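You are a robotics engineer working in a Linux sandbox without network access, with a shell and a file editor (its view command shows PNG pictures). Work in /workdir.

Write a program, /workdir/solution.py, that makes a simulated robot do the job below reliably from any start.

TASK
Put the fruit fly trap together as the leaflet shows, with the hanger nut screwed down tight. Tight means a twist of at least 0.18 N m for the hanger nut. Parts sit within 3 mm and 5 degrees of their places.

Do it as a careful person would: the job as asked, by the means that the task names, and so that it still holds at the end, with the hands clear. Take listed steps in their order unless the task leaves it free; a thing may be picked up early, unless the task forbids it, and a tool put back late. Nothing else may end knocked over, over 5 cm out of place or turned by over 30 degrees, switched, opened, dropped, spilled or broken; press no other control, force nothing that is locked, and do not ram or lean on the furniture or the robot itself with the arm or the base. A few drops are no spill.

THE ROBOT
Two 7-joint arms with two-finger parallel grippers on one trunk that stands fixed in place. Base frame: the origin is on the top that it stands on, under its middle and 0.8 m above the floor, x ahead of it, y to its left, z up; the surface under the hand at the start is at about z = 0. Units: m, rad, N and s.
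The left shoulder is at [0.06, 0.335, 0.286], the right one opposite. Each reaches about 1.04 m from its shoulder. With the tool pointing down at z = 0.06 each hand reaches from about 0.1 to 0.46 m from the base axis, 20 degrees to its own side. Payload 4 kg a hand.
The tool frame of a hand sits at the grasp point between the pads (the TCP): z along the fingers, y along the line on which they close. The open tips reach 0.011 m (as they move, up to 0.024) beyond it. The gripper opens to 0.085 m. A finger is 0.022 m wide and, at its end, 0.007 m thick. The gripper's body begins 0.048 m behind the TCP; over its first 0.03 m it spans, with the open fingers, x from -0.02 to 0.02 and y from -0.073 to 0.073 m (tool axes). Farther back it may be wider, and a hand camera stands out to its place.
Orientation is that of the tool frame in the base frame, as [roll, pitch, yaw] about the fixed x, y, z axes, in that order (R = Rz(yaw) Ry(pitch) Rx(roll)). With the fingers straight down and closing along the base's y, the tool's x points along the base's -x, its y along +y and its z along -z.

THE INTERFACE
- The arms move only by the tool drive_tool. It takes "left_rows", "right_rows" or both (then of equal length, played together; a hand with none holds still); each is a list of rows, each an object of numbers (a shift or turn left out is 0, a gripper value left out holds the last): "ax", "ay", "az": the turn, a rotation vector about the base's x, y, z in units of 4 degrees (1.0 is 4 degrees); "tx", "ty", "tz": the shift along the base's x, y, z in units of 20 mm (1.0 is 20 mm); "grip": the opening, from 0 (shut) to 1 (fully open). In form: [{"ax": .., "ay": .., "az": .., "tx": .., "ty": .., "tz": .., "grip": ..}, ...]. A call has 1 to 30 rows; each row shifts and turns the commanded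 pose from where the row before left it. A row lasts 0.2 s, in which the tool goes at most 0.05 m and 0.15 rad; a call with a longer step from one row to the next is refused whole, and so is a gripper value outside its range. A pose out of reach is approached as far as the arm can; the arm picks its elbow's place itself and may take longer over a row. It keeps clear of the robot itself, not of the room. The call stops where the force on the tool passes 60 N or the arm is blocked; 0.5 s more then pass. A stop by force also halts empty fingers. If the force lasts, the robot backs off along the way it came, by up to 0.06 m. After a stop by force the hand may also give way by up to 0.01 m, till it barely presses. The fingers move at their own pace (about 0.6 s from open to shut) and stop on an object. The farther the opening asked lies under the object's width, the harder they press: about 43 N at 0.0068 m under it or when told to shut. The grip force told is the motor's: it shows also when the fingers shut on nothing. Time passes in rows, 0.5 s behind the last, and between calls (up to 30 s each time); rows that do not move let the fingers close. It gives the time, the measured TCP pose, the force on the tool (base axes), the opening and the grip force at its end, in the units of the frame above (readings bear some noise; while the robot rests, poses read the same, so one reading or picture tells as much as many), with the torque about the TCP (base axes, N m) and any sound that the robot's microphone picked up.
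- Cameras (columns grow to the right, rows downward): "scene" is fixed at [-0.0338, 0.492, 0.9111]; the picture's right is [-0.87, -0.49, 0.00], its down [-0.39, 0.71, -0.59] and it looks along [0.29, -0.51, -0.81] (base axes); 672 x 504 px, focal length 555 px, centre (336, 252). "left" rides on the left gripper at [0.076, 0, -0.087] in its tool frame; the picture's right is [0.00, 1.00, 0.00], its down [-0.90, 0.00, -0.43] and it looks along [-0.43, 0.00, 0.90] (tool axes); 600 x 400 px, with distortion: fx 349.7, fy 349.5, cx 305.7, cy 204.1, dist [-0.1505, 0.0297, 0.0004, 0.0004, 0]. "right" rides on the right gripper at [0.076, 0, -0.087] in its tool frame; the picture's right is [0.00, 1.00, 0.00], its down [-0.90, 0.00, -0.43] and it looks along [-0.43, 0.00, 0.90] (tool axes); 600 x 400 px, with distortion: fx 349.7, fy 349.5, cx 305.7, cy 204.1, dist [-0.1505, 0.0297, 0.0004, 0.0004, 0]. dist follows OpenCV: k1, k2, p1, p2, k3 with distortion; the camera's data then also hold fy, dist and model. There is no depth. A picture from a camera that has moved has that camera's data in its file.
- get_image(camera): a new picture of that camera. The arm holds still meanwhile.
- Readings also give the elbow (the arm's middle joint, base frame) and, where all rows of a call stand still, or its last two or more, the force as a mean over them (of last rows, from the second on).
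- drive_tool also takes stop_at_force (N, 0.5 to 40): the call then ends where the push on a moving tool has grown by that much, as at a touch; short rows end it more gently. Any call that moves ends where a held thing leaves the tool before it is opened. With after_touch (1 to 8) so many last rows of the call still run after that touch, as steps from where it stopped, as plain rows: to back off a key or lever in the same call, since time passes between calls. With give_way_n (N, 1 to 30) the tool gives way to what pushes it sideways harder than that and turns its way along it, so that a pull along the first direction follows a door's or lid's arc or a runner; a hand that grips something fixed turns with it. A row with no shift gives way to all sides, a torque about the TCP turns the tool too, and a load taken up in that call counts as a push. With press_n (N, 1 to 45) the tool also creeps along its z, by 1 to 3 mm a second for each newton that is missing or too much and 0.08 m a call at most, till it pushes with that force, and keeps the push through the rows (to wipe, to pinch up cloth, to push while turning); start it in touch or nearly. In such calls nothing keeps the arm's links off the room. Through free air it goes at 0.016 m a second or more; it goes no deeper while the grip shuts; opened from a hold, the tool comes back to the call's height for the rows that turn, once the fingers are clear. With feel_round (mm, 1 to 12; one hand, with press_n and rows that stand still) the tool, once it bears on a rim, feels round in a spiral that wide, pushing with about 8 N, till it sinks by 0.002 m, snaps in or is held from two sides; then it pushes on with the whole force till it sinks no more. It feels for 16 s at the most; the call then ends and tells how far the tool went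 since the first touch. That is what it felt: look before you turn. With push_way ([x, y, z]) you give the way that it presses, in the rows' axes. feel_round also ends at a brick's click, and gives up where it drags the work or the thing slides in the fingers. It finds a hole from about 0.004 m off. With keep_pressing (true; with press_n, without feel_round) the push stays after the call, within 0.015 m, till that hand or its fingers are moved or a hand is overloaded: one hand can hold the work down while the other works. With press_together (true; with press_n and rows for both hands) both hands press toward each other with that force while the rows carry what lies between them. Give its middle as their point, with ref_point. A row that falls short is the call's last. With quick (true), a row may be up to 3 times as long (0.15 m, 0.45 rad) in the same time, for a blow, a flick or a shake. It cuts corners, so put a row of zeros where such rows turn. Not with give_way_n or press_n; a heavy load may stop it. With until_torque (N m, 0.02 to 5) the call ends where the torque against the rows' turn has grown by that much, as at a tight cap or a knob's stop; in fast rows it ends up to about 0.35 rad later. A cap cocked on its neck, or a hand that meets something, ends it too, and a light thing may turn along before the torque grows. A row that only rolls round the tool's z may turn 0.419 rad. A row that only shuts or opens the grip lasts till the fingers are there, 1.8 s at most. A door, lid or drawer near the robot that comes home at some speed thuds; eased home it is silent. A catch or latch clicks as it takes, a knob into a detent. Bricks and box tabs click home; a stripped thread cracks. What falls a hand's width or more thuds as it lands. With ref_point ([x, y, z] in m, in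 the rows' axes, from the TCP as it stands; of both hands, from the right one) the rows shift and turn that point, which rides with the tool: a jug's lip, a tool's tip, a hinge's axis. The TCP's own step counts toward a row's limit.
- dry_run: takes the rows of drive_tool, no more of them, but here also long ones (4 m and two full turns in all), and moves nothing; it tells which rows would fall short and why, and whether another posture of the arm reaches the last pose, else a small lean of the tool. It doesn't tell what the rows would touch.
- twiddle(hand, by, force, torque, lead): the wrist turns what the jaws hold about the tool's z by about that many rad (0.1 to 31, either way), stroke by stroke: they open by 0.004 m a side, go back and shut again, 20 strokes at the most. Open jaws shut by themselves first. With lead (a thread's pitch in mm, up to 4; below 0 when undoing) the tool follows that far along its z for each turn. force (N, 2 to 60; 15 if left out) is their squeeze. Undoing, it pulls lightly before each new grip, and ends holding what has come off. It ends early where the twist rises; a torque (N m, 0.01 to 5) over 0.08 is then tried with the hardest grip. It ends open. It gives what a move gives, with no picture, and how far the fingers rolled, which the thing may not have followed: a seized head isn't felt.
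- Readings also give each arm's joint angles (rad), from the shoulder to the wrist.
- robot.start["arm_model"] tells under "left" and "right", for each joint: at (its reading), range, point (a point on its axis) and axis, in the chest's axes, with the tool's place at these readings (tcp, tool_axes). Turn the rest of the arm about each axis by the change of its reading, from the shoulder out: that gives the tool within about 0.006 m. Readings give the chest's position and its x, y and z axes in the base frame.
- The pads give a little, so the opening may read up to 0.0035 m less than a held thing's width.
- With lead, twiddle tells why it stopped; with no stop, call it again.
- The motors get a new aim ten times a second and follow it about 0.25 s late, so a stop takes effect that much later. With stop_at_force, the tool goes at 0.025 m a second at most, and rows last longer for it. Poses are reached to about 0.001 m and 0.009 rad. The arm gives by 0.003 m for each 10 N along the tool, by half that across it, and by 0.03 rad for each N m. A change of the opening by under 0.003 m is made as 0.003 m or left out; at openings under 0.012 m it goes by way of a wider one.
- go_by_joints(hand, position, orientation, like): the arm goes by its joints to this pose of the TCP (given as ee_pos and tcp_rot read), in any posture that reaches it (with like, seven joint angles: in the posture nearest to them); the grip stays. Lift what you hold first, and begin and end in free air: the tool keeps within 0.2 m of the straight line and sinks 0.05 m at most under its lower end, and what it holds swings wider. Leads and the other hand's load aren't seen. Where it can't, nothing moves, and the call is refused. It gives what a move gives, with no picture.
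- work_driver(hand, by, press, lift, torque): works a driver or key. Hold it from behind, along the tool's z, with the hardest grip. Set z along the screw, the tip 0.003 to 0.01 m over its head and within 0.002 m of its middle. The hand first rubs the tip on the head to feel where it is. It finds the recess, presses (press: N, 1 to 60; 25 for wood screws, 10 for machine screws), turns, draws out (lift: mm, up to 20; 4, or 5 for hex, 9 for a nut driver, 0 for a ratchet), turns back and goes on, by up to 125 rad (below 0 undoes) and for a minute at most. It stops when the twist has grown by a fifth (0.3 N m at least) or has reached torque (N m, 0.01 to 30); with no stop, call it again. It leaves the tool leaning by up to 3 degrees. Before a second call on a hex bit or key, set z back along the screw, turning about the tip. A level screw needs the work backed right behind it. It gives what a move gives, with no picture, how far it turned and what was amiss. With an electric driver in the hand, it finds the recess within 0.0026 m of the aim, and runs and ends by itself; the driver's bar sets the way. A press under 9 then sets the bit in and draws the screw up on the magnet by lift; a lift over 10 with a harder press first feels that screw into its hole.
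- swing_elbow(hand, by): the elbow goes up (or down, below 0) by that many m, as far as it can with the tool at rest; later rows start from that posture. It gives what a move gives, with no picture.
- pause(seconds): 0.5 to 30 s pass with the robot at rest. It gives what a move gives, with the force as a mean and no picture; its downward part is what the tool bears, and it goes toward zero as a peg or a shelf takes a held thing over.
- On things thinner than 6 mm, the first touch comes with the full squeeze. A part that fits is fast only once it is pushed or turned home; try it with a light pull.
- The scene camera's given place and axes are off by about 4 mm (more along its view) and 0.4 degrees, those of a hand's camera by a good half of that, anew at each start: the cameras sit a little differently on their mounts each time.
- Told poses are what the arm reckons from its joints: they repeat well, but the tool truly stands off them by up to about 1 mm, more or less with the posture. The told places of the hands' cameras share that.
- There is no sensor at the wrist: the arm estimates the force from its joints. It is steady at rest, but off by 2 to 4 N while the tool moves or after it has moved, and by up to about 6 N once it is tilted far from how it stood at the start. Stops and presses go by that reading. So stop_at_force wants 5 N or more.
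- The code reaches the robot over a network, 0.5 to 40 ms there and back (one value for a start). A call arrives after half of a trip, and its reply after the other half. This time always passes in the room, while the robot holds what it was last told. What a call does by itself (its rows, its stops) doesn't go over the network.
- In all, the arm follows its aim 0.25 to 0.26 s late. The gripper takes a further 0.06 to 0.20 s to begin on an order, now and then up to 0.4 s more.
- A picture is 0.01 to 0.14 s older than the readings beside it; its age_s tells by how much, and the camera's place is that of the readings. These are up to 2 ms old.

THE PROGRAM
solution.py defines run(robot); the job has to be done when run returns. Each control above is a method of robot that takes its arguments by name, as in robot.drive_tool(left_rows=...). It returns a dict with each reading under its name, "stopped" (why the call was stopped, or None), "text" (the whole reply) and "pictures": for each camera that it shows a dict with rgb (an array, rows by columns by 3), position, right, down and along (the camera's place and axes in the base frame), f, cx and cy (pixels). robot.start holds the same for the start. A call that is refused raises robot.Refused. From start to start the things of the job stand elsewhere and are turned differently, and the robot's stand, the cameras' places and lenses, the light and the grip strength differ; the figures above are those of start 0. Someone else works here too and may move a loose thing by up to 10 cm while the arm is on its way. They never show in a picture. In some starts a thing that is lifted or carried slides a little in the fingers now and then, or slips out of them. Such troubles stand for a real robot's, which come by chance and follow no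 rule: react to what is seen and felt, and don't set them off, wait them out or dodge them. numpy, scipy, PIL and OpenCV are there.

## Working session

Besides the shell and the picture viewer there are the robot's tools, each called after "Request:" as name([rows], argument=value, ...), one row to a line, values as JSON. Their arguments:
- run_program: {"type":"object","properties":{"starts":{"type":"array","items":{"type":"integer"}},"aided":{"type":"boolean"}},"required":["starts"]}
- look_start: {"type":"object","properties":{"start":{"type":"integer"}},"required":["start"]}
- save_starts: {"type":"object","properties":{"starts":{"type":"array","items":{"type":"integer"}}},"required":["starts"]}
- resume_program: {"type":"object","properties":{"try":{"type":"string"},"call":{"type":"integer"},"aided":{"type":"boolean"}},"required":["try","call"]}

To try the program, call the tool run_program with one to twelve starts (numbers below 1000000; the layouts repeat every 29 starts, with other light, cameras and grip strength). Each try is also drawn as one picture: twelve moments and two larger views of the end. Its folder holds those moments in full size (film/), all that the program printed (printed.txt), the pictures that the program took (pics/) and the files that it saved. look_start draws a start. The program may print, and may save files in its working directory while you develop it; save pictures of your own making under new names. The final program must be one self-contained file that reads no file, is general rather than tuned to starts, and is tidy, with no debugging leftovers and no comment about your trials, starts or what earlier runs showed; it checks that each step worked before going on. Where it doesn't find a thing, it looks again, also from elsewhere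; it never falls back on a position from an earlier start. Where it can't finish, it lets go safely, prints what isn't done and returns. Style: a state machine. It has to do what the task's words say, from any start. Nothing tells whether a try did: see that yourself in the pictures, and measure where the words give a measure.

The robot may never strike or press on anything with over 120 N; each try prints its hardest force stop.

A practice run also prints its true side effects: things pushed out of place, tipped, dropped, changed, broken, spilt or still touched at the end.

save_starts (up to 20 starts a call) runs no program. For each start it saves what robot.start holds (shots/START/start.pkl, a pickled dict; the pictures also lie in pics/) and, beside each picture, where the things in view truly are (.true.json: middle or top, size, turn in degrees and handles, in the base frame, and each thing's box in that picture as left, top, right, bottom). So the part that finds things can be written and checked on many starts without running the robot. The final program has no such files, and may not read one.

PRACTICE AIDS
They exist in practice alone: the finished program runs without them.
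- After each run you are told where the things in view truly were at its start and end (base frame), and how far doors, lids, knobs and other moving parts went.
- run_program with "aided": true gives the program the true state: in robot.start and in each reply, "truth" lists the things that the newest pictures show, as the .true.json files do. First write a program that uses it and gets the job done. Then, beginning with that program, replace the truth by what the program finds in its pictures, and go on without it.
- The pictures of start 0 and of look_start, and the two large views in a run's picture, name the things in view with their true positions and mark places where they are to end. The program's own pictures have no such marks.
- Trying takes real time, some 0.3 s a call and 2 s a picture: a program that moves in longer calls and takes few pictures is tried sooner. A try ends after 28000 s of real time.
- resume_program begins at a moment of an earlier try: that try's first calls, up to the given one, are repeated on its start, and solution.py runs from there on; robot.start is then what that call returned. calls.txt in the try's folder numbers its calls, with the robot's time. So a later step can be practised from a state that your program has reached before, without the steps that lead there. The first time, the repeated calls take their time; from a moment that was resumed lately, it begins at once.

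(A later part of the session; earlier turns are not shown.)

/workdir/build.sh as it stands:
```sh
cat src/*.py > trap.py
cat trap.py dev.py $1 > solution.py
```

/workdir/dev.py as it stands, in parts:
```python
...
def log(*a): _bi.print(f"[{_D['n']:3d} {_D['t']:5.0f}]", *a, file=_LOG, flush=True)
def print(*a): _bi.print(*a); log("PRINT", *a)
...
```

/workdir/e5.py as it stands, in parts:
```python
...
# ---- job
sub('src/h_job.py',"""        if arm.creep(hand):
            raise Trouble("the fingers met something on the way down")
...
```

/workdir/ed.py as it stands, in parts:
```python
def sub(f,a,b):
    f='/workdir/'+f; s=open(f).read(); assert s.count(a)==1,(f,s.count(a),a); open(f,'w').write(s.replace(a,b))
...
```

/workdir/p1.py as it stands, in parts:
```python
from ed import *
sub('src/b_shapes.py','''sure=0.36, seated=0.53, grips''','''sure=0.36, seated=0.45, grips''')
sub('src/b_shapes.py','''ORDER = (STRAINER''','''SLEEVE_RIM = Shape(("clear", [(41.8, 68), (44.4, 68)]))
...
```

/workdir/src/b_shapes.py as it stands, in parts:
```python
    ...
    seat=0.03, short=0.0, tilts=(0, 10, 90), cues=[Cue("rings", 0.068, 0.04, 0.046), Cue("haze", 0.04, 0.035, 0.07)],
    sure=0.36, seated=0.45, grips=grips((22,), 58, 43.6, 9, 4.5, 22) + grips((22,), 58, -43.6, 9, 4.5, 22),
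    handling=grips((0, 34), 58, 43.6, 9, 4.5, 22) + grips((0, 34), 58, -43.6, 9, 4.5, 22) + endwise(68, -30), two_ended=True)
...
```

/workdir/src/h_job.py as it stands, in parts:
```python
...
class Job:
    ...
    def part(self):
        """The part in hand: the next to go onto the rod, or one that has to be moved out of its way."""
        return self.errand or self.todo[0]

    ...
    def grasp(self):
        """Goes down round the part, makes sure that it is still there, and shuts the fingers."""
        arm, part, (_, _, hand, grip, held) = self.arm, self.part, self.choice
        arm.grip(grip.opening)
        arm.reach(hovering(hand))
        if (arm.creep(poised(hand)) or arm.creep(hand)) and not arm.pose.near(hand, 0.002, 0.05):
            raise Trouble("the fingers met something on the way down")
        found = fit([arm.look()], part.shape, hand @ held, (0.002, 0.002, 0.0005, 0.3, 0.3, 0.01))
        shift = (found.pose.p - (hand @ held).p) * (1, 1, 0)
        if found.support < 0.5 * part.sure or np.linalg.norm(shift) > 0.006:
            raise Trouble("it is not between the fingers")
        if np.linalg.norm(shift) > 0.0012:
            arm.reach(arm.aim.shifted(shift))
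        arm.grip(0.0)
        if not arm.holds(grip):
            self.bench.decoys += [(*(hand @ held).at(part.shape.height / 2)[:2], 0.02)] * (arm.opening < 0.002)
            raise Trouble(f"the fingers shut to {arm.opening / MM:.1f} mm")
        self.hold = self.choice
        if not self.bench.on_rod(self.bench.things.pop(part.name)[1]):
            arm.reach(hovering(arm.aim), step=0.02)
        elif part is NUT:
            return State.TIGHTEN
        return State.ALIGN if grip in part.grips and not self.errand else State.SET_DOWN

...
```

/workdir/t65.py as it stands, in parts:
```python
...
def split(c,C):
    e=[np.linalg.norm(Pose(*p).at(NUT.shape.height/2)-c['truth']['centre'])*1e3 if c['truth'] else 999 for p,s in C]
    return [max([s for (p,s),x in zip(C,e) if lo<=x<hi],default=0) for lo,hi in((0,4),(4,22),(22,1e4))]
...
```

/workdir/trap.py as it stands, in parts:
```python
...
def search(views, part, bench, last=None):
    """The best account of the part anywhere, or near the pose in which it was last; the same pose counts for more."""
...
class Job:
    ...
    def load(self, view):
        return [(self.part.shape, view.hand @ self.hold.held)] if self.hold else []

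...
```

```bash
cd /workdir && cat > p2.py <<'EOF'
from ed import *
sub('src/b_shapes.py','''sure=0.36, seated=0.45, grips''','''sure=0.36, seated=0.47, grips''')
sub('src/h_job.py','''found.support < 0.5 * part.sure or''','''found.support < 0.17 or''')
EOF
python p2.py; grep -n -A22 "STATE thread sleeve" runs/032_start35/log.txt | head -60 | cut -c1-220
```

```text
599:[278   613] STATE thread sleeve right 22 cost 0.2 cpu 91 real 914 board 
600-[279   616]    go_by r   [217.6, -34.9, 264.6] h150 F [-1.4, -1.7, -0.8] Tz 0.07 op 0.0052 
601-[281   617]   fit in_the_hand [57] sleeve sup 0.48 [234.3, 5.2, 191.6] d [-0.3, -0.3, 0.5] t0.4 ERR [-0.8, 1.0, -0.4] tilt 0/1 
602-[281   617]   fit in_the_hand [57] sleeve sup 0.41 [236.8, 4.6, 190.9] d [-2.2, 1.7, 0.0] t2.5 ERR [0.4, 1.0, -1.2] tilt 3/1 
603-[281   617]   fit in_the_hand [57] sleeve sup 0.36 [230.9, 7.2, 190.5] d [0.7, -0.8, -1.1] t3.4 ERR [-2.5, 2.0, -1.5] tilt 3/1 
604-[281   617]   fit in_the_hand [57] sleeve sup 0.29 [242.8, 0.9, 191.3] d [-0.7, 0.6, 0.4] t6.8 ERR [4.2, -1.3, -0.9] tilt 7/1 
605-[281   617]   fit in_the_hand [57] sleeve sup 0.30 [226.2, 9.9, 193.0] d [0.4, -0.7, 0.4] t7.4 ERR [-5.0, 3.7, 0.7] tilt 7/1 
606-[281   617]   fit in_the_hand [57] sleeve sup 0.25 [250.0, -3.5, 192.6] d [0.9, -0.6, 1.1] t13.5 ERR [8.0, -3.6, -0.3] tilt 14/1 
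607-[281   617]   fit in_the_hand [57] sleeve sup 0.23 [220.4, 12.7, 195.0] d [-0.1, -1.0, 0.7] t13.3 ERR [-7.8, 5.0, 2.1] tilt 13/1 
608-[281   617]   fit in_the_hand [57] sleeve sup 0.48 [234.3, 5.1, 191.6] d [-0.6, -0.1, -0.4] t0.4 ERR [-0.7, 0.9, -0.4] tilt 0/1 
609-[281   617]   fit in_the_hand [57] sleeve sup 0.44 [233.9, 5.3, 187.8] d [0.5, -0.7, -0.0] t0.2 ERR [-1.1, 1.4, -4.2] tilt 0/1 
610-[281   617]   fit in_the_hand [57] sleeve sup 0.44 [233.9, 5.2, 187.9] d [-0.1, -0.6, 0.2] t0.2 ERR [-1.1, 1.4, -4.1] tilt 0/1 
611-[281   617]   fit in_the_hand [57] sleeve sup 0.43 [234.0, 5.6, 187.7] d [0.7, -0.7, 0.7] t0.1 ERR [-1.1, 1.6, -4.3] tilt 0/1 
612-[281   617]   fit in_the_hand [57] sleeve sup 0.41 [236.7, 4.5, 191.0] d [-1.7, 1.3, -1.2] t2.4 ERR [0.3, 0.9, -1.0] tilt 2/1 
613-[281   617]   fit in_the_hand [57] sleeve sup 0.43 [233.8, 5.6, 191.5] d [-0.7, 0.1, 1.0] t3.1 ERR [-2.8, 2.5, -0.6] tilt 3/1 
614-[281   617]   fit in_the_hand [57] sleeve sup 0.40 [233.9, 5.6, 186.0] d [-0.5, 0.0, 0.6] t2.7 ERR [-2.5, 2.3, -6.0] tilt 3/1 
615-[281   617]   fit in_the_hand [57] sleeve sup 0.38 [234.1, 6.5, 184.1] d [-1.0, 1.3, 1.4] t2.6 ERR [-2.4, 2.9, -7.9] tilt 3/1 
616-[281   617]   fit in_the_hand [57] sleeve sup 0.35 [232.7, 6.1, 191.5] d [0.4, -0.6, -0.3] t3.3 ERR [-0.6, 1.2, -0.6] tilt 3/1 
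617-[281   617]   fit in_the_hand [57] sleeve sup 0.38 [234.3, 5.0, 191.5] d [-0.0, -0.7, 0.5] t3.1 ERR [1.0, 0.2, -0.5] tilt 3/1 
618-[281   617]   fit in_the_hand [57] sleeve sup 0.40 [230.9, 7.3, 187.5] d [0.7, -0.7, 0.8] t3.1 ERR [-2.5, 2.3, -4.5] tilt 3/1 
619-[281   617]   fit in_the_hand [57] sleeve sup 0.39 [230.8, 7.5, 187.5] d [0.9, -0.8, 0.4] t3.3 ERR [-2.6, 2.4, -4.5] tilt 3/1 
620-[281   617]   fit in_the_hand [57] sleeve sup 0.36 [242.1, 1.3, 193.2] d [0.2, 0.2, 0.5] t8.3 ERR [2.7, -0.4, 0.9] tilt 8/1 
621-[281   617]   fit in_the_hand [57] sleeve sup 0.35 [241.8, 1.6, 193.1] d [0.2, 0.2, 1.2] t7.9 ERR [2.6, -0.3, 0.7] tilt 8/1 
--
711:[319   674] STATE thread sleeve right 22 cost 0.1 cpu 98 real 1011 board 
712-[320   678]    go_by r   [266.3, 34.2, 264.9] h140 F [-0.4, -0.8, 0.8] Tz 0.05 op 0.0048 
713-[322   680]    drive r {'stop_at_force': 12}  [266.5, 33.6, 261.3] h140 F [-0.1, -1.0, 0.8] Tz -0.03 op 0.0048 
714-[323   680]   fit in_the_hand [65] sleeve sup 0.51 [234.1, 5.5, 189.8] d [0.1, 0.5, 0.1] t0.5 ERR [-1.8, 0.3, 0.8] tilt 0/0 
715-[323   680]   fit in_the_hand [65] sleeve sup 0.40 [235.7, 2.8, 189.7] d [-2.0, 1.0, 0.2] t2.4 ERR [-1.2, -1.1, 0.6] tilt 2/0 
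716-[323   680]   fit in_the_hand [65] sleeve sup 0.41 [231.6, 7.6, 189.4] d [1.4, -0.6, -0.9] t3.1 ERR [-3.0, 1.3, 0.4] tilt 3/0 
717-[323   680]   fit in_the_hand [65] sleeve sup 0.32 [241.2, -0.5, 188.7] d [-0.2, 0.8, -0.8] t7.3 ERR [1.9, -2.8, -0.5] tilt 7/0 
718-[323   680]   fit in_the_hand [65] sleeve sup 0.32 [227.5, 10.8, 191.5] d [1.0, -0.5, 0.2] t7.5 ERR [-5.1, 3.1, 2.2] tilt 7/0 
719-[323   680]   fit in_the_hand [65] sleeve sup 0.29 [245.4, -5.3, 189.4] d [-0.7, 0.1, -0.7] t12.6 ERR [4.0, -5.2, -0.4] tilt 13/0 
720-[323   680]   fit in_the_hand [65] sleeve sup 0.27 [223.1, 14.6, 192.6] d [1.2, -0.6, -0.3] t12.0 ERR [-7.4, 5.1, 2.9] tilt 12/0 
721-[323   680]   fit in_the_hand [65] sleeve sup 0.51 [234.1, 5.6, 189.9] d [-0.2, 0.6, -0.9] t0.5 ERR [-1.8, 0.3, 0.9] tilt 0/0 
722-[323   680]   fit in_the_hand [65] sleeve sup 0.51 [234.1, 5.5, 189.8] d [0.1, 0.5, 0.1] t0.5 ERR [-1.8, 0.3, 0.8] tilt 0/0 
723-[323   680]   fit in_the_hand [65] sleeve sup 0.51 [234.0, 5.5, 189.7] d [-0.0, 0.6, 1.2] t0.4 ERR [-1.8, 0.3, 0.7] tilt 0/0 
724-[323   680]   fit in_the_hand [65] sleeve sup 0.40 [233.5, 5.5, 184.6] d [-0.3, 0.3, 2.2] t0.4 ERR [-2.4, 0.3, -4.4] tilt 0/0 
725-[323   680]   fit in_the_hand [65] sleeve sup 0.39 [235.9, 2.9, 190.5] d [-1.4, 0.5, -0.4] t2.3 ERR [-1.0, -1.0, 1.5] tilt 2/0 
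726-[323   680]   fit in_the_hand [65] sleeve sup 0.39 [235.9, 2.9, 190.5] d [-1.3, 0.6, -0.5] t2.3 ERR [-1.0, -1.0, 1.5] tilt 2/0 
727-[323   680]   fit in_the_hand [65] sleeve sup 0.40 [235.8, 2.8, 190.0] d [-1.6, 0.8, 0.2] t2.4 ERR [-1.1, -1.1, 0.9] tilt 2/0 
728-[323   680]   fit in_the_hand [65] sleeve sup 0.31 [236.9, 2.2, 185.7] d [-0.5, 0.2, 0.8] t3.5 ERR [-0.7, -1.4, -3.4] tilt 3/0 
729-[323   680]   fit in_the_hand [65] sleeve sup 0.37 [232.7, 5.9, 192.5] d [0.0, -0.3, -0.1] t3.8 ERR [-1.5, -0.5, 3.4] tilt 4/0 
730-[323   680]   fit in_the_hand [65] sleeve sup 0.42 [231.5, 6.9, 188.9] d [0.8, -1.0, 0.0] t2.8 ERR [-3.1, 1.0, -0.2] tilt 3/0 
731-[323   680]   fit in_the_hand [65] sleeve sup 0.42 [231.6, 6.9, 189.2] d [0.9, -0.8, -0.9] t2.8 ERR [-3.1, 1.0, 0.1] tilt 3/0 
732-[323   680]   fit in_the_hand [65] sleeve sup 0.36 [230.9, 7.4, 184.8] d [0.6, -0.6, 0.7] t3.2 ERR [-3.6, 1.2, -4.3] tilt 3/0 
733-[323   680]   fit in_the_hand [65] sleeve sup 0.35 [241.0, -0.9, 192.6] d [0.2, -0.1, -0.9] t8.4 ERR [1.1, -2.8, 3.2] tilt 8/0 
```

```bash
cd /workdir && cat > t70.py <<'EOF'
import re,glob,pickle,numpy as np
for f in sorted(glob.glob('runs/03[0-2]_*/log.txt')):
    L=open(f).read().split('\n')
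    for i,l in enumerate(L):
        if 'STATE thread sleeve' in l:
            j=next((k for k in range(i+1,len(L)) if 'STATE' in L[k]),len(L)); B=L[i:j]
            fits=[(float(m[2]),float(m[3]),int(m[1])) for m in (re.search(r'fit \w+ \[(\d+)\] sleeve sup ([\d.]+) \[[-\d.]+, [-\d.]+, ([-\d.]+)\]',x) for x in B) if m]
            if not fits: continue
            s,z,v=max(fits); hz=pickle.load(open(f.replace('log.txt',f'v{v:03d}.pkl'),'rb'))['hand'][0][2]*1e3
            st=[float(m[1]) for m in (re.search(r"stop_at_force': 6\} +\[[-\d.]+, [-\d.]+, ([-\d.]+)\].*(?:touch|push|force)",x) for x in B) if m]
            print(f[5:-8],np.round(np.array(st)+z-hz-45,1))
EOF
python t70.py; grep -v in_the_hand runs/032_start35/log.txt | grep -A14 "STATE thread sleeve" | cut -c1-230 | head -20
```

```text
030_start10 [6.5 6.5 6.6 5.7 0.5]
030_start11 [ 3.5  3.5  3.3  3.4 -2.7]
030_start12 [0.4]
030_start13 [3.5 6.  6.1 5.3 0.6]
030_start15 [0.7]
030_start18 [2.3]
030_start19 [2.]
030_start2 [0.1]
030_start4 [-0.3]
030_start5 [0.2]
030_start9 [0.4]
031_start13 [ 3.4 -1.8 -1.9]
031_start16 [0.5 0.5]
031_start21 [1. 1.]
031_start24 [0. 0.]
031_start26 [4.1 4.1 4.2 4.1 5.5 5.4 4.3 4.  2.9 2.9]
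031_start26 [-5.6 -5.5]
031_start28 [0.8 0.8]
031_start5 [1.5 1.4]
032_start13 [0.7 0.7]
032_start17 [0.5 0.5]
032_start18 [5.4 5.8 5.5 5.4 3.9 4.4 4.5 4.3 5.9 5.1 6.9 6.8 7.6 7.7]
032_start18 []
032_start18 [2.7 2.7]
032_start22 [1. 1.]
032_start30 [0.6 0.6]
032_start33 [0.2 0.1]
032_start35 [4.8 4.6 3.2 3. ]
032_start35 [0.5 0.5]
032_start38 [1.5 1.4]
032_start39 [1.3 1.3]
032_start41 [1. 1.]
032_start5 [3.3 3.2]
032_start52 [6.5 5.8 6.  5.  7.8 7.5 7.6 7.6 6.6 6.5 6.4 5.7 5.9 5.3]
032_start52 [22.1  2.   2. ]
[278   613] STATE thread sleeve right 22 cost 0.2 cpu 91 real 914 board 
[279   616]    go_by r   [217.6, -34.9, 264.6] h150 F [-1.4, -1.7, -0.8] Tz 0.07 op 0.0052 
[283   623]    drive r {'stop_at_force': 6}  [218.0, -34.9, 225.8] h150 F [-1.0, 0.0, 0.1] Tz 0.12 op 0.0052 
[285   629]    drive r {'stop_at_force': 6}  [217.5, -34.4, 125.5] h150 F [-2.1, -0.7, 1.2] Tz -0.03 op 0.0048 
[286   630]    drive r {'stop_at_force': 6}  [218.2, -34.3, 123.2] h150 F [-2.2, -0.7, 3.0] Tz 0.18 op 0.0048 stopped in row 4 (right hand): the force on the tool changed by as much as was asked; the commanded pose now l
[287   632]    drive r {'stop_at_force': 6}  [218.6, -34.6, 123.0] h150 F [-1.4, -0.3, 2.2] Tz 0.01 op 0.0048 stopped in row 3 (right hand): the force on the tool changed by as much as was asked; the commanded pose now l
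[290   634]    drive r {'stop_at_force': 6}  [219.9, -35.1, 127.1] h150 F [-0.5, 0.2, 0.7] Tz 0.22 op 0.0048 
[291   636]    drive r {'stop_at_force': 6}  [219.7, -35.5, 121.6] h150 F [-1.0, -0.3, 1.9] Tz -0.08 op 0.0048 stopped in row 5 (right hand): the force on the tool changed by as much as was asked; the commanded pose now l
[292   637]    drive r {'stop_at_force': 6}  [219.9, -35.6, 121.4] h150 F [-1.6, -1.1, 0.5] Tz 0.07 op 0.0048 stopped in row 3 (right hand): the force on the tool changed by as much as was asked; the commanded pose now l
[293   638]    drive r  grip [219.2, -34.6, 121.5] h150 F [-1.5, -0.8, -0.3] Tz -0.01 op 0.022 
[293   638] STATE inspect sleeve right 22 cost 0.2 cpu 91 real 959 board 
[298   644]   fit find_trap [58, 59] base sup 0.30 [234.0, 4.9, 15.9] d [-0.2, -0.2, 0.9] t0.0 ERR [-1.0, -0.1, 0.4] tilt 0/0 
[298   644]   fit find_trap [58, 59] base sup 0.30 [234.0, 4.9, 15.9] d [-0.2, -0.2, 0.9] t0.0 ERR [-1.0, -0.1, 0.4] tilt 0/0 
[298   644]   fit find_trap [58, 59] base sup 0.43 [233.9, 5.0, 16.6] d [-0.3, -0.0, 1.6] t0.0 ERR [-1.1, 0.0, 1.1] tilt 0/0 
[298   644]   fit find_trap [58, 59] base sup 0.43 [233.9, 5.0, 16.6] d [-0.3, -0.0, 1.6] t0.0 ERR [-1.1, 0.0, 1.1] tilt 0/0 
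--
[319   674] STATE thread sleeve right 22 cost 0.1 cpu 98 real 1011 board 
[320   678]    go_by r   [266.3, 34.2, 264.9] h140 F [-0.4, -0.8, 0.8] Tz 0.05 op 0.0048 
[322   680]    drive r {'stop_at_force': 12}  [266.5, 33.6, 261.3] h140 F [-0.1, -1.0, 0.8] Tz -0.03 op 0.0048 
[325   686]    drive r {'stop_at_force': 6}  [266.2, 34.1, 223.8] h140 F [-1.6, -0.9, -0.1] Tz 0.09 op 0.0048 
```

```bash
cd /workdir && cat > t71.py <<'EOF'
import re,glob,pickle,numpy as np
for f in sorted(glob.glob('runs/03[0-2]_*/log.txt')):
    L=open(f).read().split('\n')
    for i,l in enumerate(L):
        if 'STATE thread sleeve' in l:
            j=next((k for k in range(i+1,len(L)) if 'STATE' in L[k]),len(L)); B=L[i:j]
            fits=[(float(m[2]),m[3],m[4],x) for x,m in ((x,re.search(r'fit \w+ \[(\d+)\] sleeve sup ([\d.]+) (\[[^\]]*\]).*(t[\d.]+ ERR.*)',x)) for x in B) if m]
            if not fits: continue
            tr=[x for x in L[:i] if 'fit find_trap' in x][-1]
            n=sum('stopped in' in x for x in B)
            print(f[5:-8],n,*max(fits)[:3],'| trap',tr[tr.find('ERR'):][:24], l.split()[-11:-9], re.search(r'h-?\d+',B[1]) and re.search(r'h-?\d+',B[1])[0])
EOF
python t71.py
```

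```text
030_start10 5 0.44 [288.0, 105.8, 190.3] t0.1 ERR [-4.1, 0.8, -2.7] tilt 0/4  | trap ERR [-0.0, 2.0, 0.2] til ['thread', 'sleeve'] h135
030_start11 5 0.48 [285.0, 155.4, 190.0] t0.3 ERR [-1.9, -1.7, -4.0] tilt 0/1  | trap ERR [0.1, 0.3, 0.4] tilt ['thread', 'sleeve'] h120
030_start12 1 0.5 [286.7, 57.3, 190.7] t1.0 ERR [1.2, 1.0, -0.3] tilt 1/1  | trap ERR [0.1, 1.0, -0.1] til ['thread', 'sleeve'] h-136
030_start13 5 0.54 [288.4, 5.2, 190.2] t0.3 ERR [0.3, 0.1, 0.2] tilt 0/0  | trap ERR [1.4, -0.3, -0.1] ti ['thread', 'sleeve'] h150
030_start15 1 0.6 [285.3, 6.2, 193.5] t0.6 ERR [-0.4, 2.5, 0.5] tilt 1/1  | trap ERR [0.0, 0.5, 0.2] tilt ['thread', 'sleeve'] h135
030_start18 1 0.5 [236.0, 52.2, 190.3] t0.5 ERR [-2.7, -0.9, 1.3] tilt 1/1  | trap ERR [-0.6, -0.7, 0.2] ti ['thread', 'sleeve'] h150
030_start19 1 0.53 [233.4, 56.7, 192.0] t1.5 ERR [-2.7, 0.9, 0.0] tilt 1/2  | trap ERR [-1.3, 0.7, 0.1] til ['thread', 'sleeve'] h150
030_start2 1 0.49 [287.3, 54.5, 190.2] t0.7 ERR [-0.1, -0.5, -0.8] tilt 1/2  | trap ERR [1.1, -0.9, 0.3] til ['thread', 'sleeve'] h135
030_start4 1 0.56 [285.1, 57.0, 189.8] t0.3 ERR [0.1, 0.8, -0.2] tilt 0/0  | trap ERR [-0.1, 0.7, -0.2] ti ['thread', 'sleeve'] h-135
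030_start5 1 0.56 [284.8, 106.2, 190.6] t0.7 ERR [0.2, 1.0, -0.4] tilt 1/0  | trap ERR [0.1, 1.2, -0.1] til ['thread', 'sleeve'] h-136
030_start9 1 0.58 [287.2, 55.9, 192.5] t0.4 ERR [0.4, 1.0, -0.5] tilt 0/0  | trap ERR [0.6, 0.6, 0.1] tilt ['thread', 'sleeve'] h135
031_start13 3 0.49 [286.0, 2.0, 189.5] t0.3 ERR [-0.1, -2.0, -2.5] tilt 0/1  | trap ERR [0.7, -0.7, 1.2] til ['thread', 'sleeve'] h165
031_start16 2 0.58 [283.6, 55.4, 191.8] t0.2 ERR [0.6, 0.3, 0.8] tilt 0/0  | trap ERR [0.3, 0.0, 0.4] tilt ['thread', 'sleeve'] h15
031_start21 2 0.57 [288.4, 2.2, 191.7] t0.8 ERR [0.8, -0.5, 0.7] tilt 1/1  | trap ERR [2.4, -0.5, 1.1] til ['thread', 'sleeve'] h-105
031_start24 2 0.64 [285.0, 56.1, 191.1] t0.4 ERR [0.0, -0.1, 0.1] tilt 0/0  | trap ERR [-0.7, 0.9, 0.4] til ['thread', 'sleeve'] h-165
031_start26 10 0.41 [283.4, 54.8, 185.3] t0.1 ERR [0.4, -4.2, -3.7] tilt 0/8  | trap ERR [0.1, 1.6, 0.3] tilt ['thread', 'sleeve'] h135
031_start26 2 0.39 [287.6, 59.1, 189.3] t0.6 ERR [-3.7, -2.0, -12.7] tilt 1/2  | trap ERR [-0.3, 1.2, 0.5] til ['thread', 'sleeve'] h172
031_start28 2 0.64 [285.6, 4.6, 191.9] t0.3 ERR [-0.2, 0.7, 0.9] tilt 0/0  | trap ERR [0.5, -0.0, 0.3] til ['thread', 'sleeve'] h-150
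031_start5 2 0.43 [284.3, 106.8, 192.4] t1.1 ERR [0.6, 1.3, 1.4] tilt 1/2  | trap ERR [0.1, 0.7, -0.2] til ['thread', 'sleeve'] h-105
032_start13 2 0.54 [286.5, 4.9, 192.0] t0.1 ERR [0.5, -0.1, -0.0] tilt 0/0  | trap ERR [0.8, -0.4, 0.4] til ['thread', 'sleeve'] h150
032_start17 2 0.55 [289.1, 55.5, 191.9] t0.5 ERR [0.4, 1.5, -0.1] tilt 1/0  | trap ERR [1.1, 1.3, 0.6] tilt ['thread', 'sleeve'] h-135
032_start18 14 0.63 [234.5, 53.9, 191.5] t0.3 ERR [-1.4, -0.2, 0.5] tilt 0/0  | trap ERR [-0.9, -0.2, 0.1] ti ['thread', 'sleeve'] h-150
032_start18 0 0.54 [234.6, 54.0, 190.0] t0.7 ERR [-1.2, 0.3, 0.0] tilt 1/1  | trap ERR [-0.8, 0.1, -0.1] ti ['thread', 'sleeve'] h-120
032_start18 2 0.47 [234.8, 55.4, 189.9] t0.4 ERR [0.6, 0.2, 0.9] tilt 0/2  | trap ERR [-0.7, 0.4, -0.1] ti ['thread', 'sleeve'] h-120
032_start22 2 0.62 [235.6, 5.8, 189.8] t0.7 ERR [-2.1, 0.2, 0.8] tilt 1/1  | trap ERR [0.2, 1.3, -0.2] til ['thread', 'sleeve'] h150
032_start30 2 0.58 [286.3, 55.8, 191.4] t0.2 ERR [0.4, -0.2, 0.4] tilt 0/0  | trap ERR [1.5, 0.6, 0.5] tilt ['thread', 'sleeve'] h137
032_start33 2 0.57 [286.2, 55.0, 191.3] t0.4 ERR [-0.6, 0.0, 0.3] tilt 0/1  | trap ERR [0.1, -0.2, 0.4] til ['thread', 'sleeve'] h135
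032_start35 4 0.48 [234.3, 5.2, 191.6] t0.4 ERR [-0.8, 1.0, -0.4] tilt 0/1  | trap ERR [-0.9, 0.1, -0.1] ti ['thread', 'sleeve'] h150
032_start35 2 0.51 [234.1, 5.6, 189.9] t0.5 ERR [-1.8, 0.3, 0.9] tilt 0/0  | trap ERR [-0.9, -0.2, -0.3] t ['thread', 'sleeve'] h140
032_start38 2 0.6 [280.3, 55.7, 189.6] t4.3 ERR [-0.7, 0.2, 0.5] tilt 4/4  | trap ERR [-1.6, -0.6, 0.4] ti ['thread', 'sleeve'] h135
032_start39 2 0.59 [287.7, 107.3, 189.7] t0.1 ERR [-0.4, -0.7, 0.7] tilt 0/0  | trap ERR [0.5, 0.6, 0.3] tilt ['thread', 'sleeve'] h135
032_start41 2 0.63 [288.2, 54.5, 192.3] t0.3 ERR [0.3, 0.4, 1.3] tilt 0/0  | trap ERR [2.1, -1.2, 0.3] til ['thread', 'sleeve'] h120
032_start5 2 0.44 [280.8, 113.6, 193.3] t7.6 ERR [0.5, 2.0, 1.0] tilt 8/7  | trap ERR [-0.3, 1.3, 0.3] til ['thread', 'sleeve'] h120
032_start52 14 0.52 [280.5, 54.8, 190.2] t0.2 ERR [-0.5, 0.7, 2.2] tilt 0/2  | trap ERR [-3.4, 1.1, 0.5] til ['thread', 'sleeve'] h135
032_start52 3 0.6 [279.2, 53.2, 190.0] t0.3 ERR [-1.8, 1.4, 1.0] tilt 0/1  | trap ERR [-3.6, 0.6, 2.0] til ['thread', 'sleeve'] h165
```

```bash
cd /workdir && grep -v "fit in_the_hand\|fit on_the_rod" runs/032_start18/log.txt | awk '/STATE thread sleeve/{p=1} /STATE approach entry/{p=0} p' | cut -c1-175 | sed 's/stopped in row.*//' | head -90
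```

```text
[221   495] STATE thread sleeve left 22 cost 0.3 cpu 70 real 768 board 
[222   498]    go_by l   [261.0, 20.0, 265.3] h-150 F [1.9, 0.6, 1.4] Tz -0.22 op 0.0052 
[226   505]    drive l {'stop_at_force': 6}  [261.7, 20.2, 225.7] h-150 F [3.2, 1.2, 0.9] Tz -0.03 op 0.0047 
[228   511]    drive l {'stop_at_force': 6}  [261.6, 19.7, 125.8] h-150 F [2.2, -0.7, 2.3] Tz -0.31 op 0.0047 
[229   512]    drive l {'stop_at_force': 6}  [261.2, 20.0, 123.9] h-150 F [2.0, 0.9, 1.0] Tz -0.2 op 0.0047 
[230   513]    drive l {'stop_at_force': 6}  [261.7, 19.7, 124.3] h-150 F [1.6, 1.5, 1.9] Tz -0.14 op 0.0047 
[233   516]    drive l {'stop_at_force': 6}  [263.2, 20.2, 126.6] h-150 F [2.3, 0.1, 0.8] Tz -0.21 op 0.0047 
[234   518]    drive l {'stop_at_force': 6}  [263.6, 20.2, 124.0] h-150 F [2.2, 0.9, 2.8] Tz -0.15 op 0.0047 
[235   519]    drive l {'stop_at_force': 6}  [263.8, 20.3, 123.9] h-150 F [2.6, 1.6, 2.6] Tz -0.19 op 0.0047 
[238   522]    drive l {'stop_at_force': 6}  [262.3, 21.1, 127.2] h-150 F [1.7, 0.6, 1.6] Tz -0.04 op 0.0047 
[239   523]    drive l {'stop_at_force': 6}  [263.6, 21.0, 122.4] h-150 F [4.1, 0.3, 1.6] Tz -0.14 op 0.0047 
[240   524]    drive l {'stop_at_force': 6}  [263.3, 21.4, 122.9] h-150 F [4.3, 0.7, 1.3] Tz -0.09 op 0.0047 
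[243   527]    drive l {'stop_at_force': 6}  [259.1, 21.6, 124.6] h-150 F [3.4, 0.3, 3.2] Tz -0.15 op 0.0047 
[244   529]    drive l {'stop_at_force': 6}  [260.4, 20.7, 123.0] h-150 F [2.7, -1.4, 3.8] Tz -0.13 op 0.0047 
[245   530]    drive l {'stop_at_force': 6}  [260.6, 20.7, 122.8] h-150 F [3.1, 0.4, 4.0] Tz -0.13 op 0.0047 
[248   533]    drive l {'stop_at_force': 6}  [258.1, 21.2, 125.8] h-150 F [5.1, 0.6, 1.3] Tz -0.16 op 0.0047 
[249   534]    drive l {'stop_at_force': 6}  [258.6, 21.0, 124.4] h-150 F [2.8, 0.7, 2.2] Tz -0.17 op 0.0047 
[250   535]    drive l {'stop_at_force': 6}  [258.5, 20.6, 123.6] h-150 F [3.2, -0.3, 6.0] Tz -0.18 op 0.0047 
[253   538]    drive l {'stop_at_force': 6}  [260.5, 18.7, 125.8] h-150 F [2.5, -0.1, 0.8] Tz -0.26 op 0.0047 
[254   539]    drive l {'stop_at_force': 6}  [260.6, 18.6, 125.4] h-150 F [2.1, 1.5, 0.5] Tz -0.22 op 0.0047 
[255   540]    drive l {'stop_at_force': 6}  [261.1, 18.7, 125.3] h-150 F [4.3, 1.8, 0.0] Tz -0.28 op 0.0047 
[258   543]    drive l {'stop_at_force': 6}  [261.3, 17.9, 126.4] h-150 F [2.1, 2.3, 0.6] Tz -0.15 op 0.0047 
[259   544]    drive l {'stop_at_force': 6}  [261.7, 17.7, 126.1] h-150 F [2.0, 2.0, 3.0] Tz -0.16 op 0.0047 
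[260   545]    drive l {'stop_at_force': 6}  [262.1, 17.5, 126.2] h-150 F [3.5, 0.4, 1.4] Tz -0.26 op 0.0047 
[261   546] PRINT sleeve, thread: it meets no seat
[261   546] STATE recover sleeve left 22 cost 0.3 cpu 71 real 887 board 
[263   549] STATE align sleeve left 22 cost 0.3 cpu 71 real 890 board 
[264   551]    go_by l   [271.8, 34.6, 315.7] h-135 F [3.1, -0.9, 2.0] Tz -0.36 op 0.0047 
[265   552]    go_by l   [355.6, 7.9, 265.1] h-120 F [1.8, 0.3, 0.8] Tz -0.24 op 0.0047 
[269   555]   fit find_trap [49, 50] base sup 0.56 [234.2, 54.1, 15.4] d [-0.9, 0.3, 0.4] t0.0 ERR [-0.8, 0.1, -0.1] tilt 0/0 
[269   555]   fit find_trap [49, 50] base sup 0.56 [234.2, 54.1, 15.4] d [-0.9, 0.3, 0.4] t0.0 ERR [-0.8, 0.1, -0.1] tilt 0/0 
[269   555] STATE thread sleeve left 22 cost 0.4 cpu 73 real 902 board 
[270   559]    go_by l   [274.3, 37.4, 264.9] h-120 F [1.8, 1.0, 0.4] Tz -0.21 op 0.0047 
[272   560] STATE set_down sleeve left 22 cost 0.4 cpu 73 real 909 board 
[274   569]    go_by l   [279.8, -40.5, 308.2] h-68 F [1.5, -0.4, 1.7] Tz -0.24 op 0.0047 
[275   574]    go_by l   [250.3, -149.2, 265.0] h-15 F [2.2, -0.2, 0.4] Tz -0.08 op 0.0047 
[277   579]    drive l {'stop_at_force': 12}  [250.1, -149.1, 189.3] h-15 F [2.9, -0.6, 1.7] Tz -0.04 op 0.0047 
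[280   585]    drive l {'stop_at_force': 6}  [267.5, -151.0, 98.3] h-15 F [0.9, -0.4, 2.6] Tz -0.13 op 0.0047 
[281   587]    drive l {'stop_at_force': 6}  [267.5, -152.1, 89.8] h-15 F [0.6, -1.8, 1.7] Tz -0.07 op 0.0047 
[282   588]    drive l {'stop_at_force': 6}  [267.5, -152.1, 89.8] h-15 F [-0.2, -0.9, 1.9] Tz -0.11 op 0.0047 
[283   589]    drive l  grip [267.5, -152.1, 89.6] h-15 F [0.1, -1.3, 1.1] Tz -0.11 op 0.0221 
[284   591] STATE approach sleeve left 22 cost 1.2 cpu 78 real 959 board [233.8, 55.8]
[286   595]    go_by l   [232.3, -150.5, 265.0] h-0 F [1.4, 0.0, 0.9] Tz -0.22 op 0.0221 
[288   600]    drive l {'stop_at_force': 12}  [232.5, -150.3, 187.7] h-0 F [1.5, -0.7, 3.2] Tz -0.09 op 0.0221 
[289   602]    drive l  grip [232.6, -150.3, 187.8] h-0 F [1.6, -0.8, 3.3] Tz -0.08 op 0.0853 
[293   604]   search [54, 55] entry plate sup 0.89 [234.1, -76.1, 31.4] t0 ERR [-0.9, -1.1, 0.4] tilt 0/0
[293   604]   search [54, 55] sleeve sup 0.66 [259.5, -194.5, 49.3] t0 ERR [-0.5, -0.5, 0.3] tilt 0/0
[293   604] STATE grasp sleeve left 22 cost 0.7 cpu 83 real 978 board 
[294   609]    drive l  grip [267.8, -185.6, 207.6] h-0 F [1.9, -0.8, 2.6] Tz -0.06 op 0.0221 
[296   613]    drive l {'stop_at_force': 6}  [232.9, -150.8, 139.5] h-0 F [0.8, -0.5, 2.1] Tz 0.05 op 0.0221 
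[297   616]    drive l {'stop_at_force': 6}  [253.9, -150.9, 89.1] h-0 F [1.9, -1.8, 2.9] Tz 0.06 op 0.0221 
[298   616]   fit grasp [56] sleeve sup 0.56 [259.4, -194.5, 15.0] d [-0.1, 0.0, -0.3] t0.1 ERR [-0.6, -0.5, 0.0] tilt 0/0 
[299   618]    drive l  grip [253.7, -150.8, 89.2] h-0 F [1.4, -1.6, 3.1] Tz 0.05 op 0.0047 
[300   619] STATE align sleeve left 22 cost 0.7 cpu 83 real 992 board 
[302   627]    go_by l   [304.6, -59.4, 343.3] h-61 F [2.5, 0.0, 0.9] Tz -0.19 op 0.0047 
[303   632]    go_by l   [360.5, 4.3, 264.9] h-120 F [2.5, 0.3, 1.7] Tz -0.1 op 0.0047 
[307   635]   fit find_trap [57, 58] base sup 0.54 [234.3, 54.4, 15.4] d [0.1, 0.3, 0.4] t0.0 ERR [-0.7, 0.4, -0.1] tilt 0/0 
[307   635]   fit find_trap [57, 58] base sup 0.54 [234.3, 54.4, 15.4] d [0.1, 0.3, 0.4] t0.0 ERR [-0.7, 0.4, -0.1] tilt 0/0 
[307   635] STATE thread sleeve left 22 cost 0.6 cpu 85 real 1017 board 
[308   639]    go_by l   [274.5, 37.2, 265.3] h-120 F [1.1, 0.2, 1.4] Tz -0.11 op 0.0047 
[310   641]    drive l {'stop_at_force': 12}  [274.7, 37.8, 261.6] h-120 F [2.3, 0.6, 0.3] Tz -0.15 op 0.0047 
[313   647]    drive l {'stop_at_force': 6}  [274.4, 36.7, 223.6] h-120 F [1.5, -0.4, 1.1] Tz -0.2 op 0.0047 
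[315   652]    drive l {'stop_at_force': 6}  [274.5, 37.1, 123.7] h-120 F [1.9, 0.4, 1.3] Tz -0.14 op 0.0047 
[316   654]    drive l {'stop_at_force': 6}  [275.4, 37.6, 119.4] h-120 F [3.1, -1.2, 1.0] Tz -0.13 op 0.0047 
[317   655]    drive l {'stop_at_force': 6}  [275.2, 37.4, 119.4] h-120 F [1.9, -0.5, 3.6] Tz -0.08 op 0.0047 
[318   656]    drive l  grip [274.9, 36.8, 119.1] h-120 F [2.1, -1.2, 1.1] Tz -0.14 op 0.0221 
[318   656] STATE inspect sleeve left 22 cost 0.6 cpu 86 real 1054 board 
[323   662]   fit find_trap [60, 61] base sup 0.43 [233.5, 54.0, 15.7] d [-0.7, -0.3, 0.7] t0.0 ERR [-1.5, 0.0, 0.2] tilt 0/0 
[323   662]   fit find_trap [60, 61] base sup 0.43 [233.5, 54.0, 15.7] d [-0.7, -0.3, 0.7] t0.0 ERR [-1.5, 0.0, 0.2] tilt 0/0 
[323   662]   fit find_trap [60, 61] base sup 0.58 [233.2, 53.8, 15.2] d [1.3, -0.5, 0.2] t0.0 ERR [-1.8, -0.2, -0.3] tilt 0/0 
[323   662]   fit find_trap [60, 61] base sup 0.58 [233.2, 53.8, 15.2] d [1.3, -0.5, 0.2] t0.0 ERR [-1.8, -0.2, -0.3] tilt 0/0 
[323   662] PRINT sleeve: in place
```

```bash
cd /workdir && sh build.sh && export OMP_NUM_THREADS=1 && (timeout 560 python -u mock.py 22 slip:plate:2 > o1.txt 2>&1 & timeout 560 python -u mock.py 6 move: > o2.txt 2>&1; wait); tail -15 o1.txt | cut -c1-200; echo; tail -15 o2.txt | cut -c1-200
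```

```text
** dropped entry plate [ 0.241 -0.132  0.048]
entry plate, grasp: the right arm was stopped: stopped: left the tool
** swing right room 0.099 low 0.242 [-0.7  0.2 -0.9  2.1 -0.5  1.2  2.2] [ 0.9 -0.  -0.   2.  -0.   1.1  1.2]
** threaded entry plate e 0.06
entry plate: in place
** threaded rain shield e 0.18
rain shield: in place
** swing right room 0.031 low 0.242 [1.3 0.6 0.  1.2 0.  1.6 1. ] [ 2.   0.6  0.2  1.5  0.8  1.4 -2.2]
** swing right room 0.027 low 0.240 [ 2.   0.6  0.2  1.5  0.8  1.5 -2.1] [ 0.4  0.3 -0.1  1.8 -0.3  1.6 -0.4]
** miss hanger nut e 8.19
** miss hanger nut e 8.19
** threaded hanger nut e 0.22
hanger nut: in place
The trap is together and the hanger nut is tight.
22 t 879 on 7 turns 2064 pics 83 calls 466 cpu 112

lure holder: in place
** threaded lure ring e 0.18
lure ring: in place
sleeve: in place
** threaded entry plate e 0.10
entry plate: in place
** threaded rain shield e 0.11
rain shield: in place
** swing right room 0.024 low 0.233 [ 1.9  0.6  0.1  1.5  1.   1.3 -2. ] [ 0.4  0.3 -0.1  1.8 -0.3  1.5 -0.4]
** miss hanger nut e 7.95
** miss hanger nut e 7.95
** threaded hanger nut e 0.09
hanger nut: in place
The trap is together and the hanger nut is tight.
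6 t 816 on 7 turns 2064 pics 79 calls 444 cpu 109
```

```bash
cd /workdir && sh build.sh && rm -rf src_036 && cp -r src src_036 && python -c "import ast;ast.parse(open('solution.py').read())" && df -h . | tail -1
```

```text
/dev/vda        252G  6.0G   76G   8% /
```

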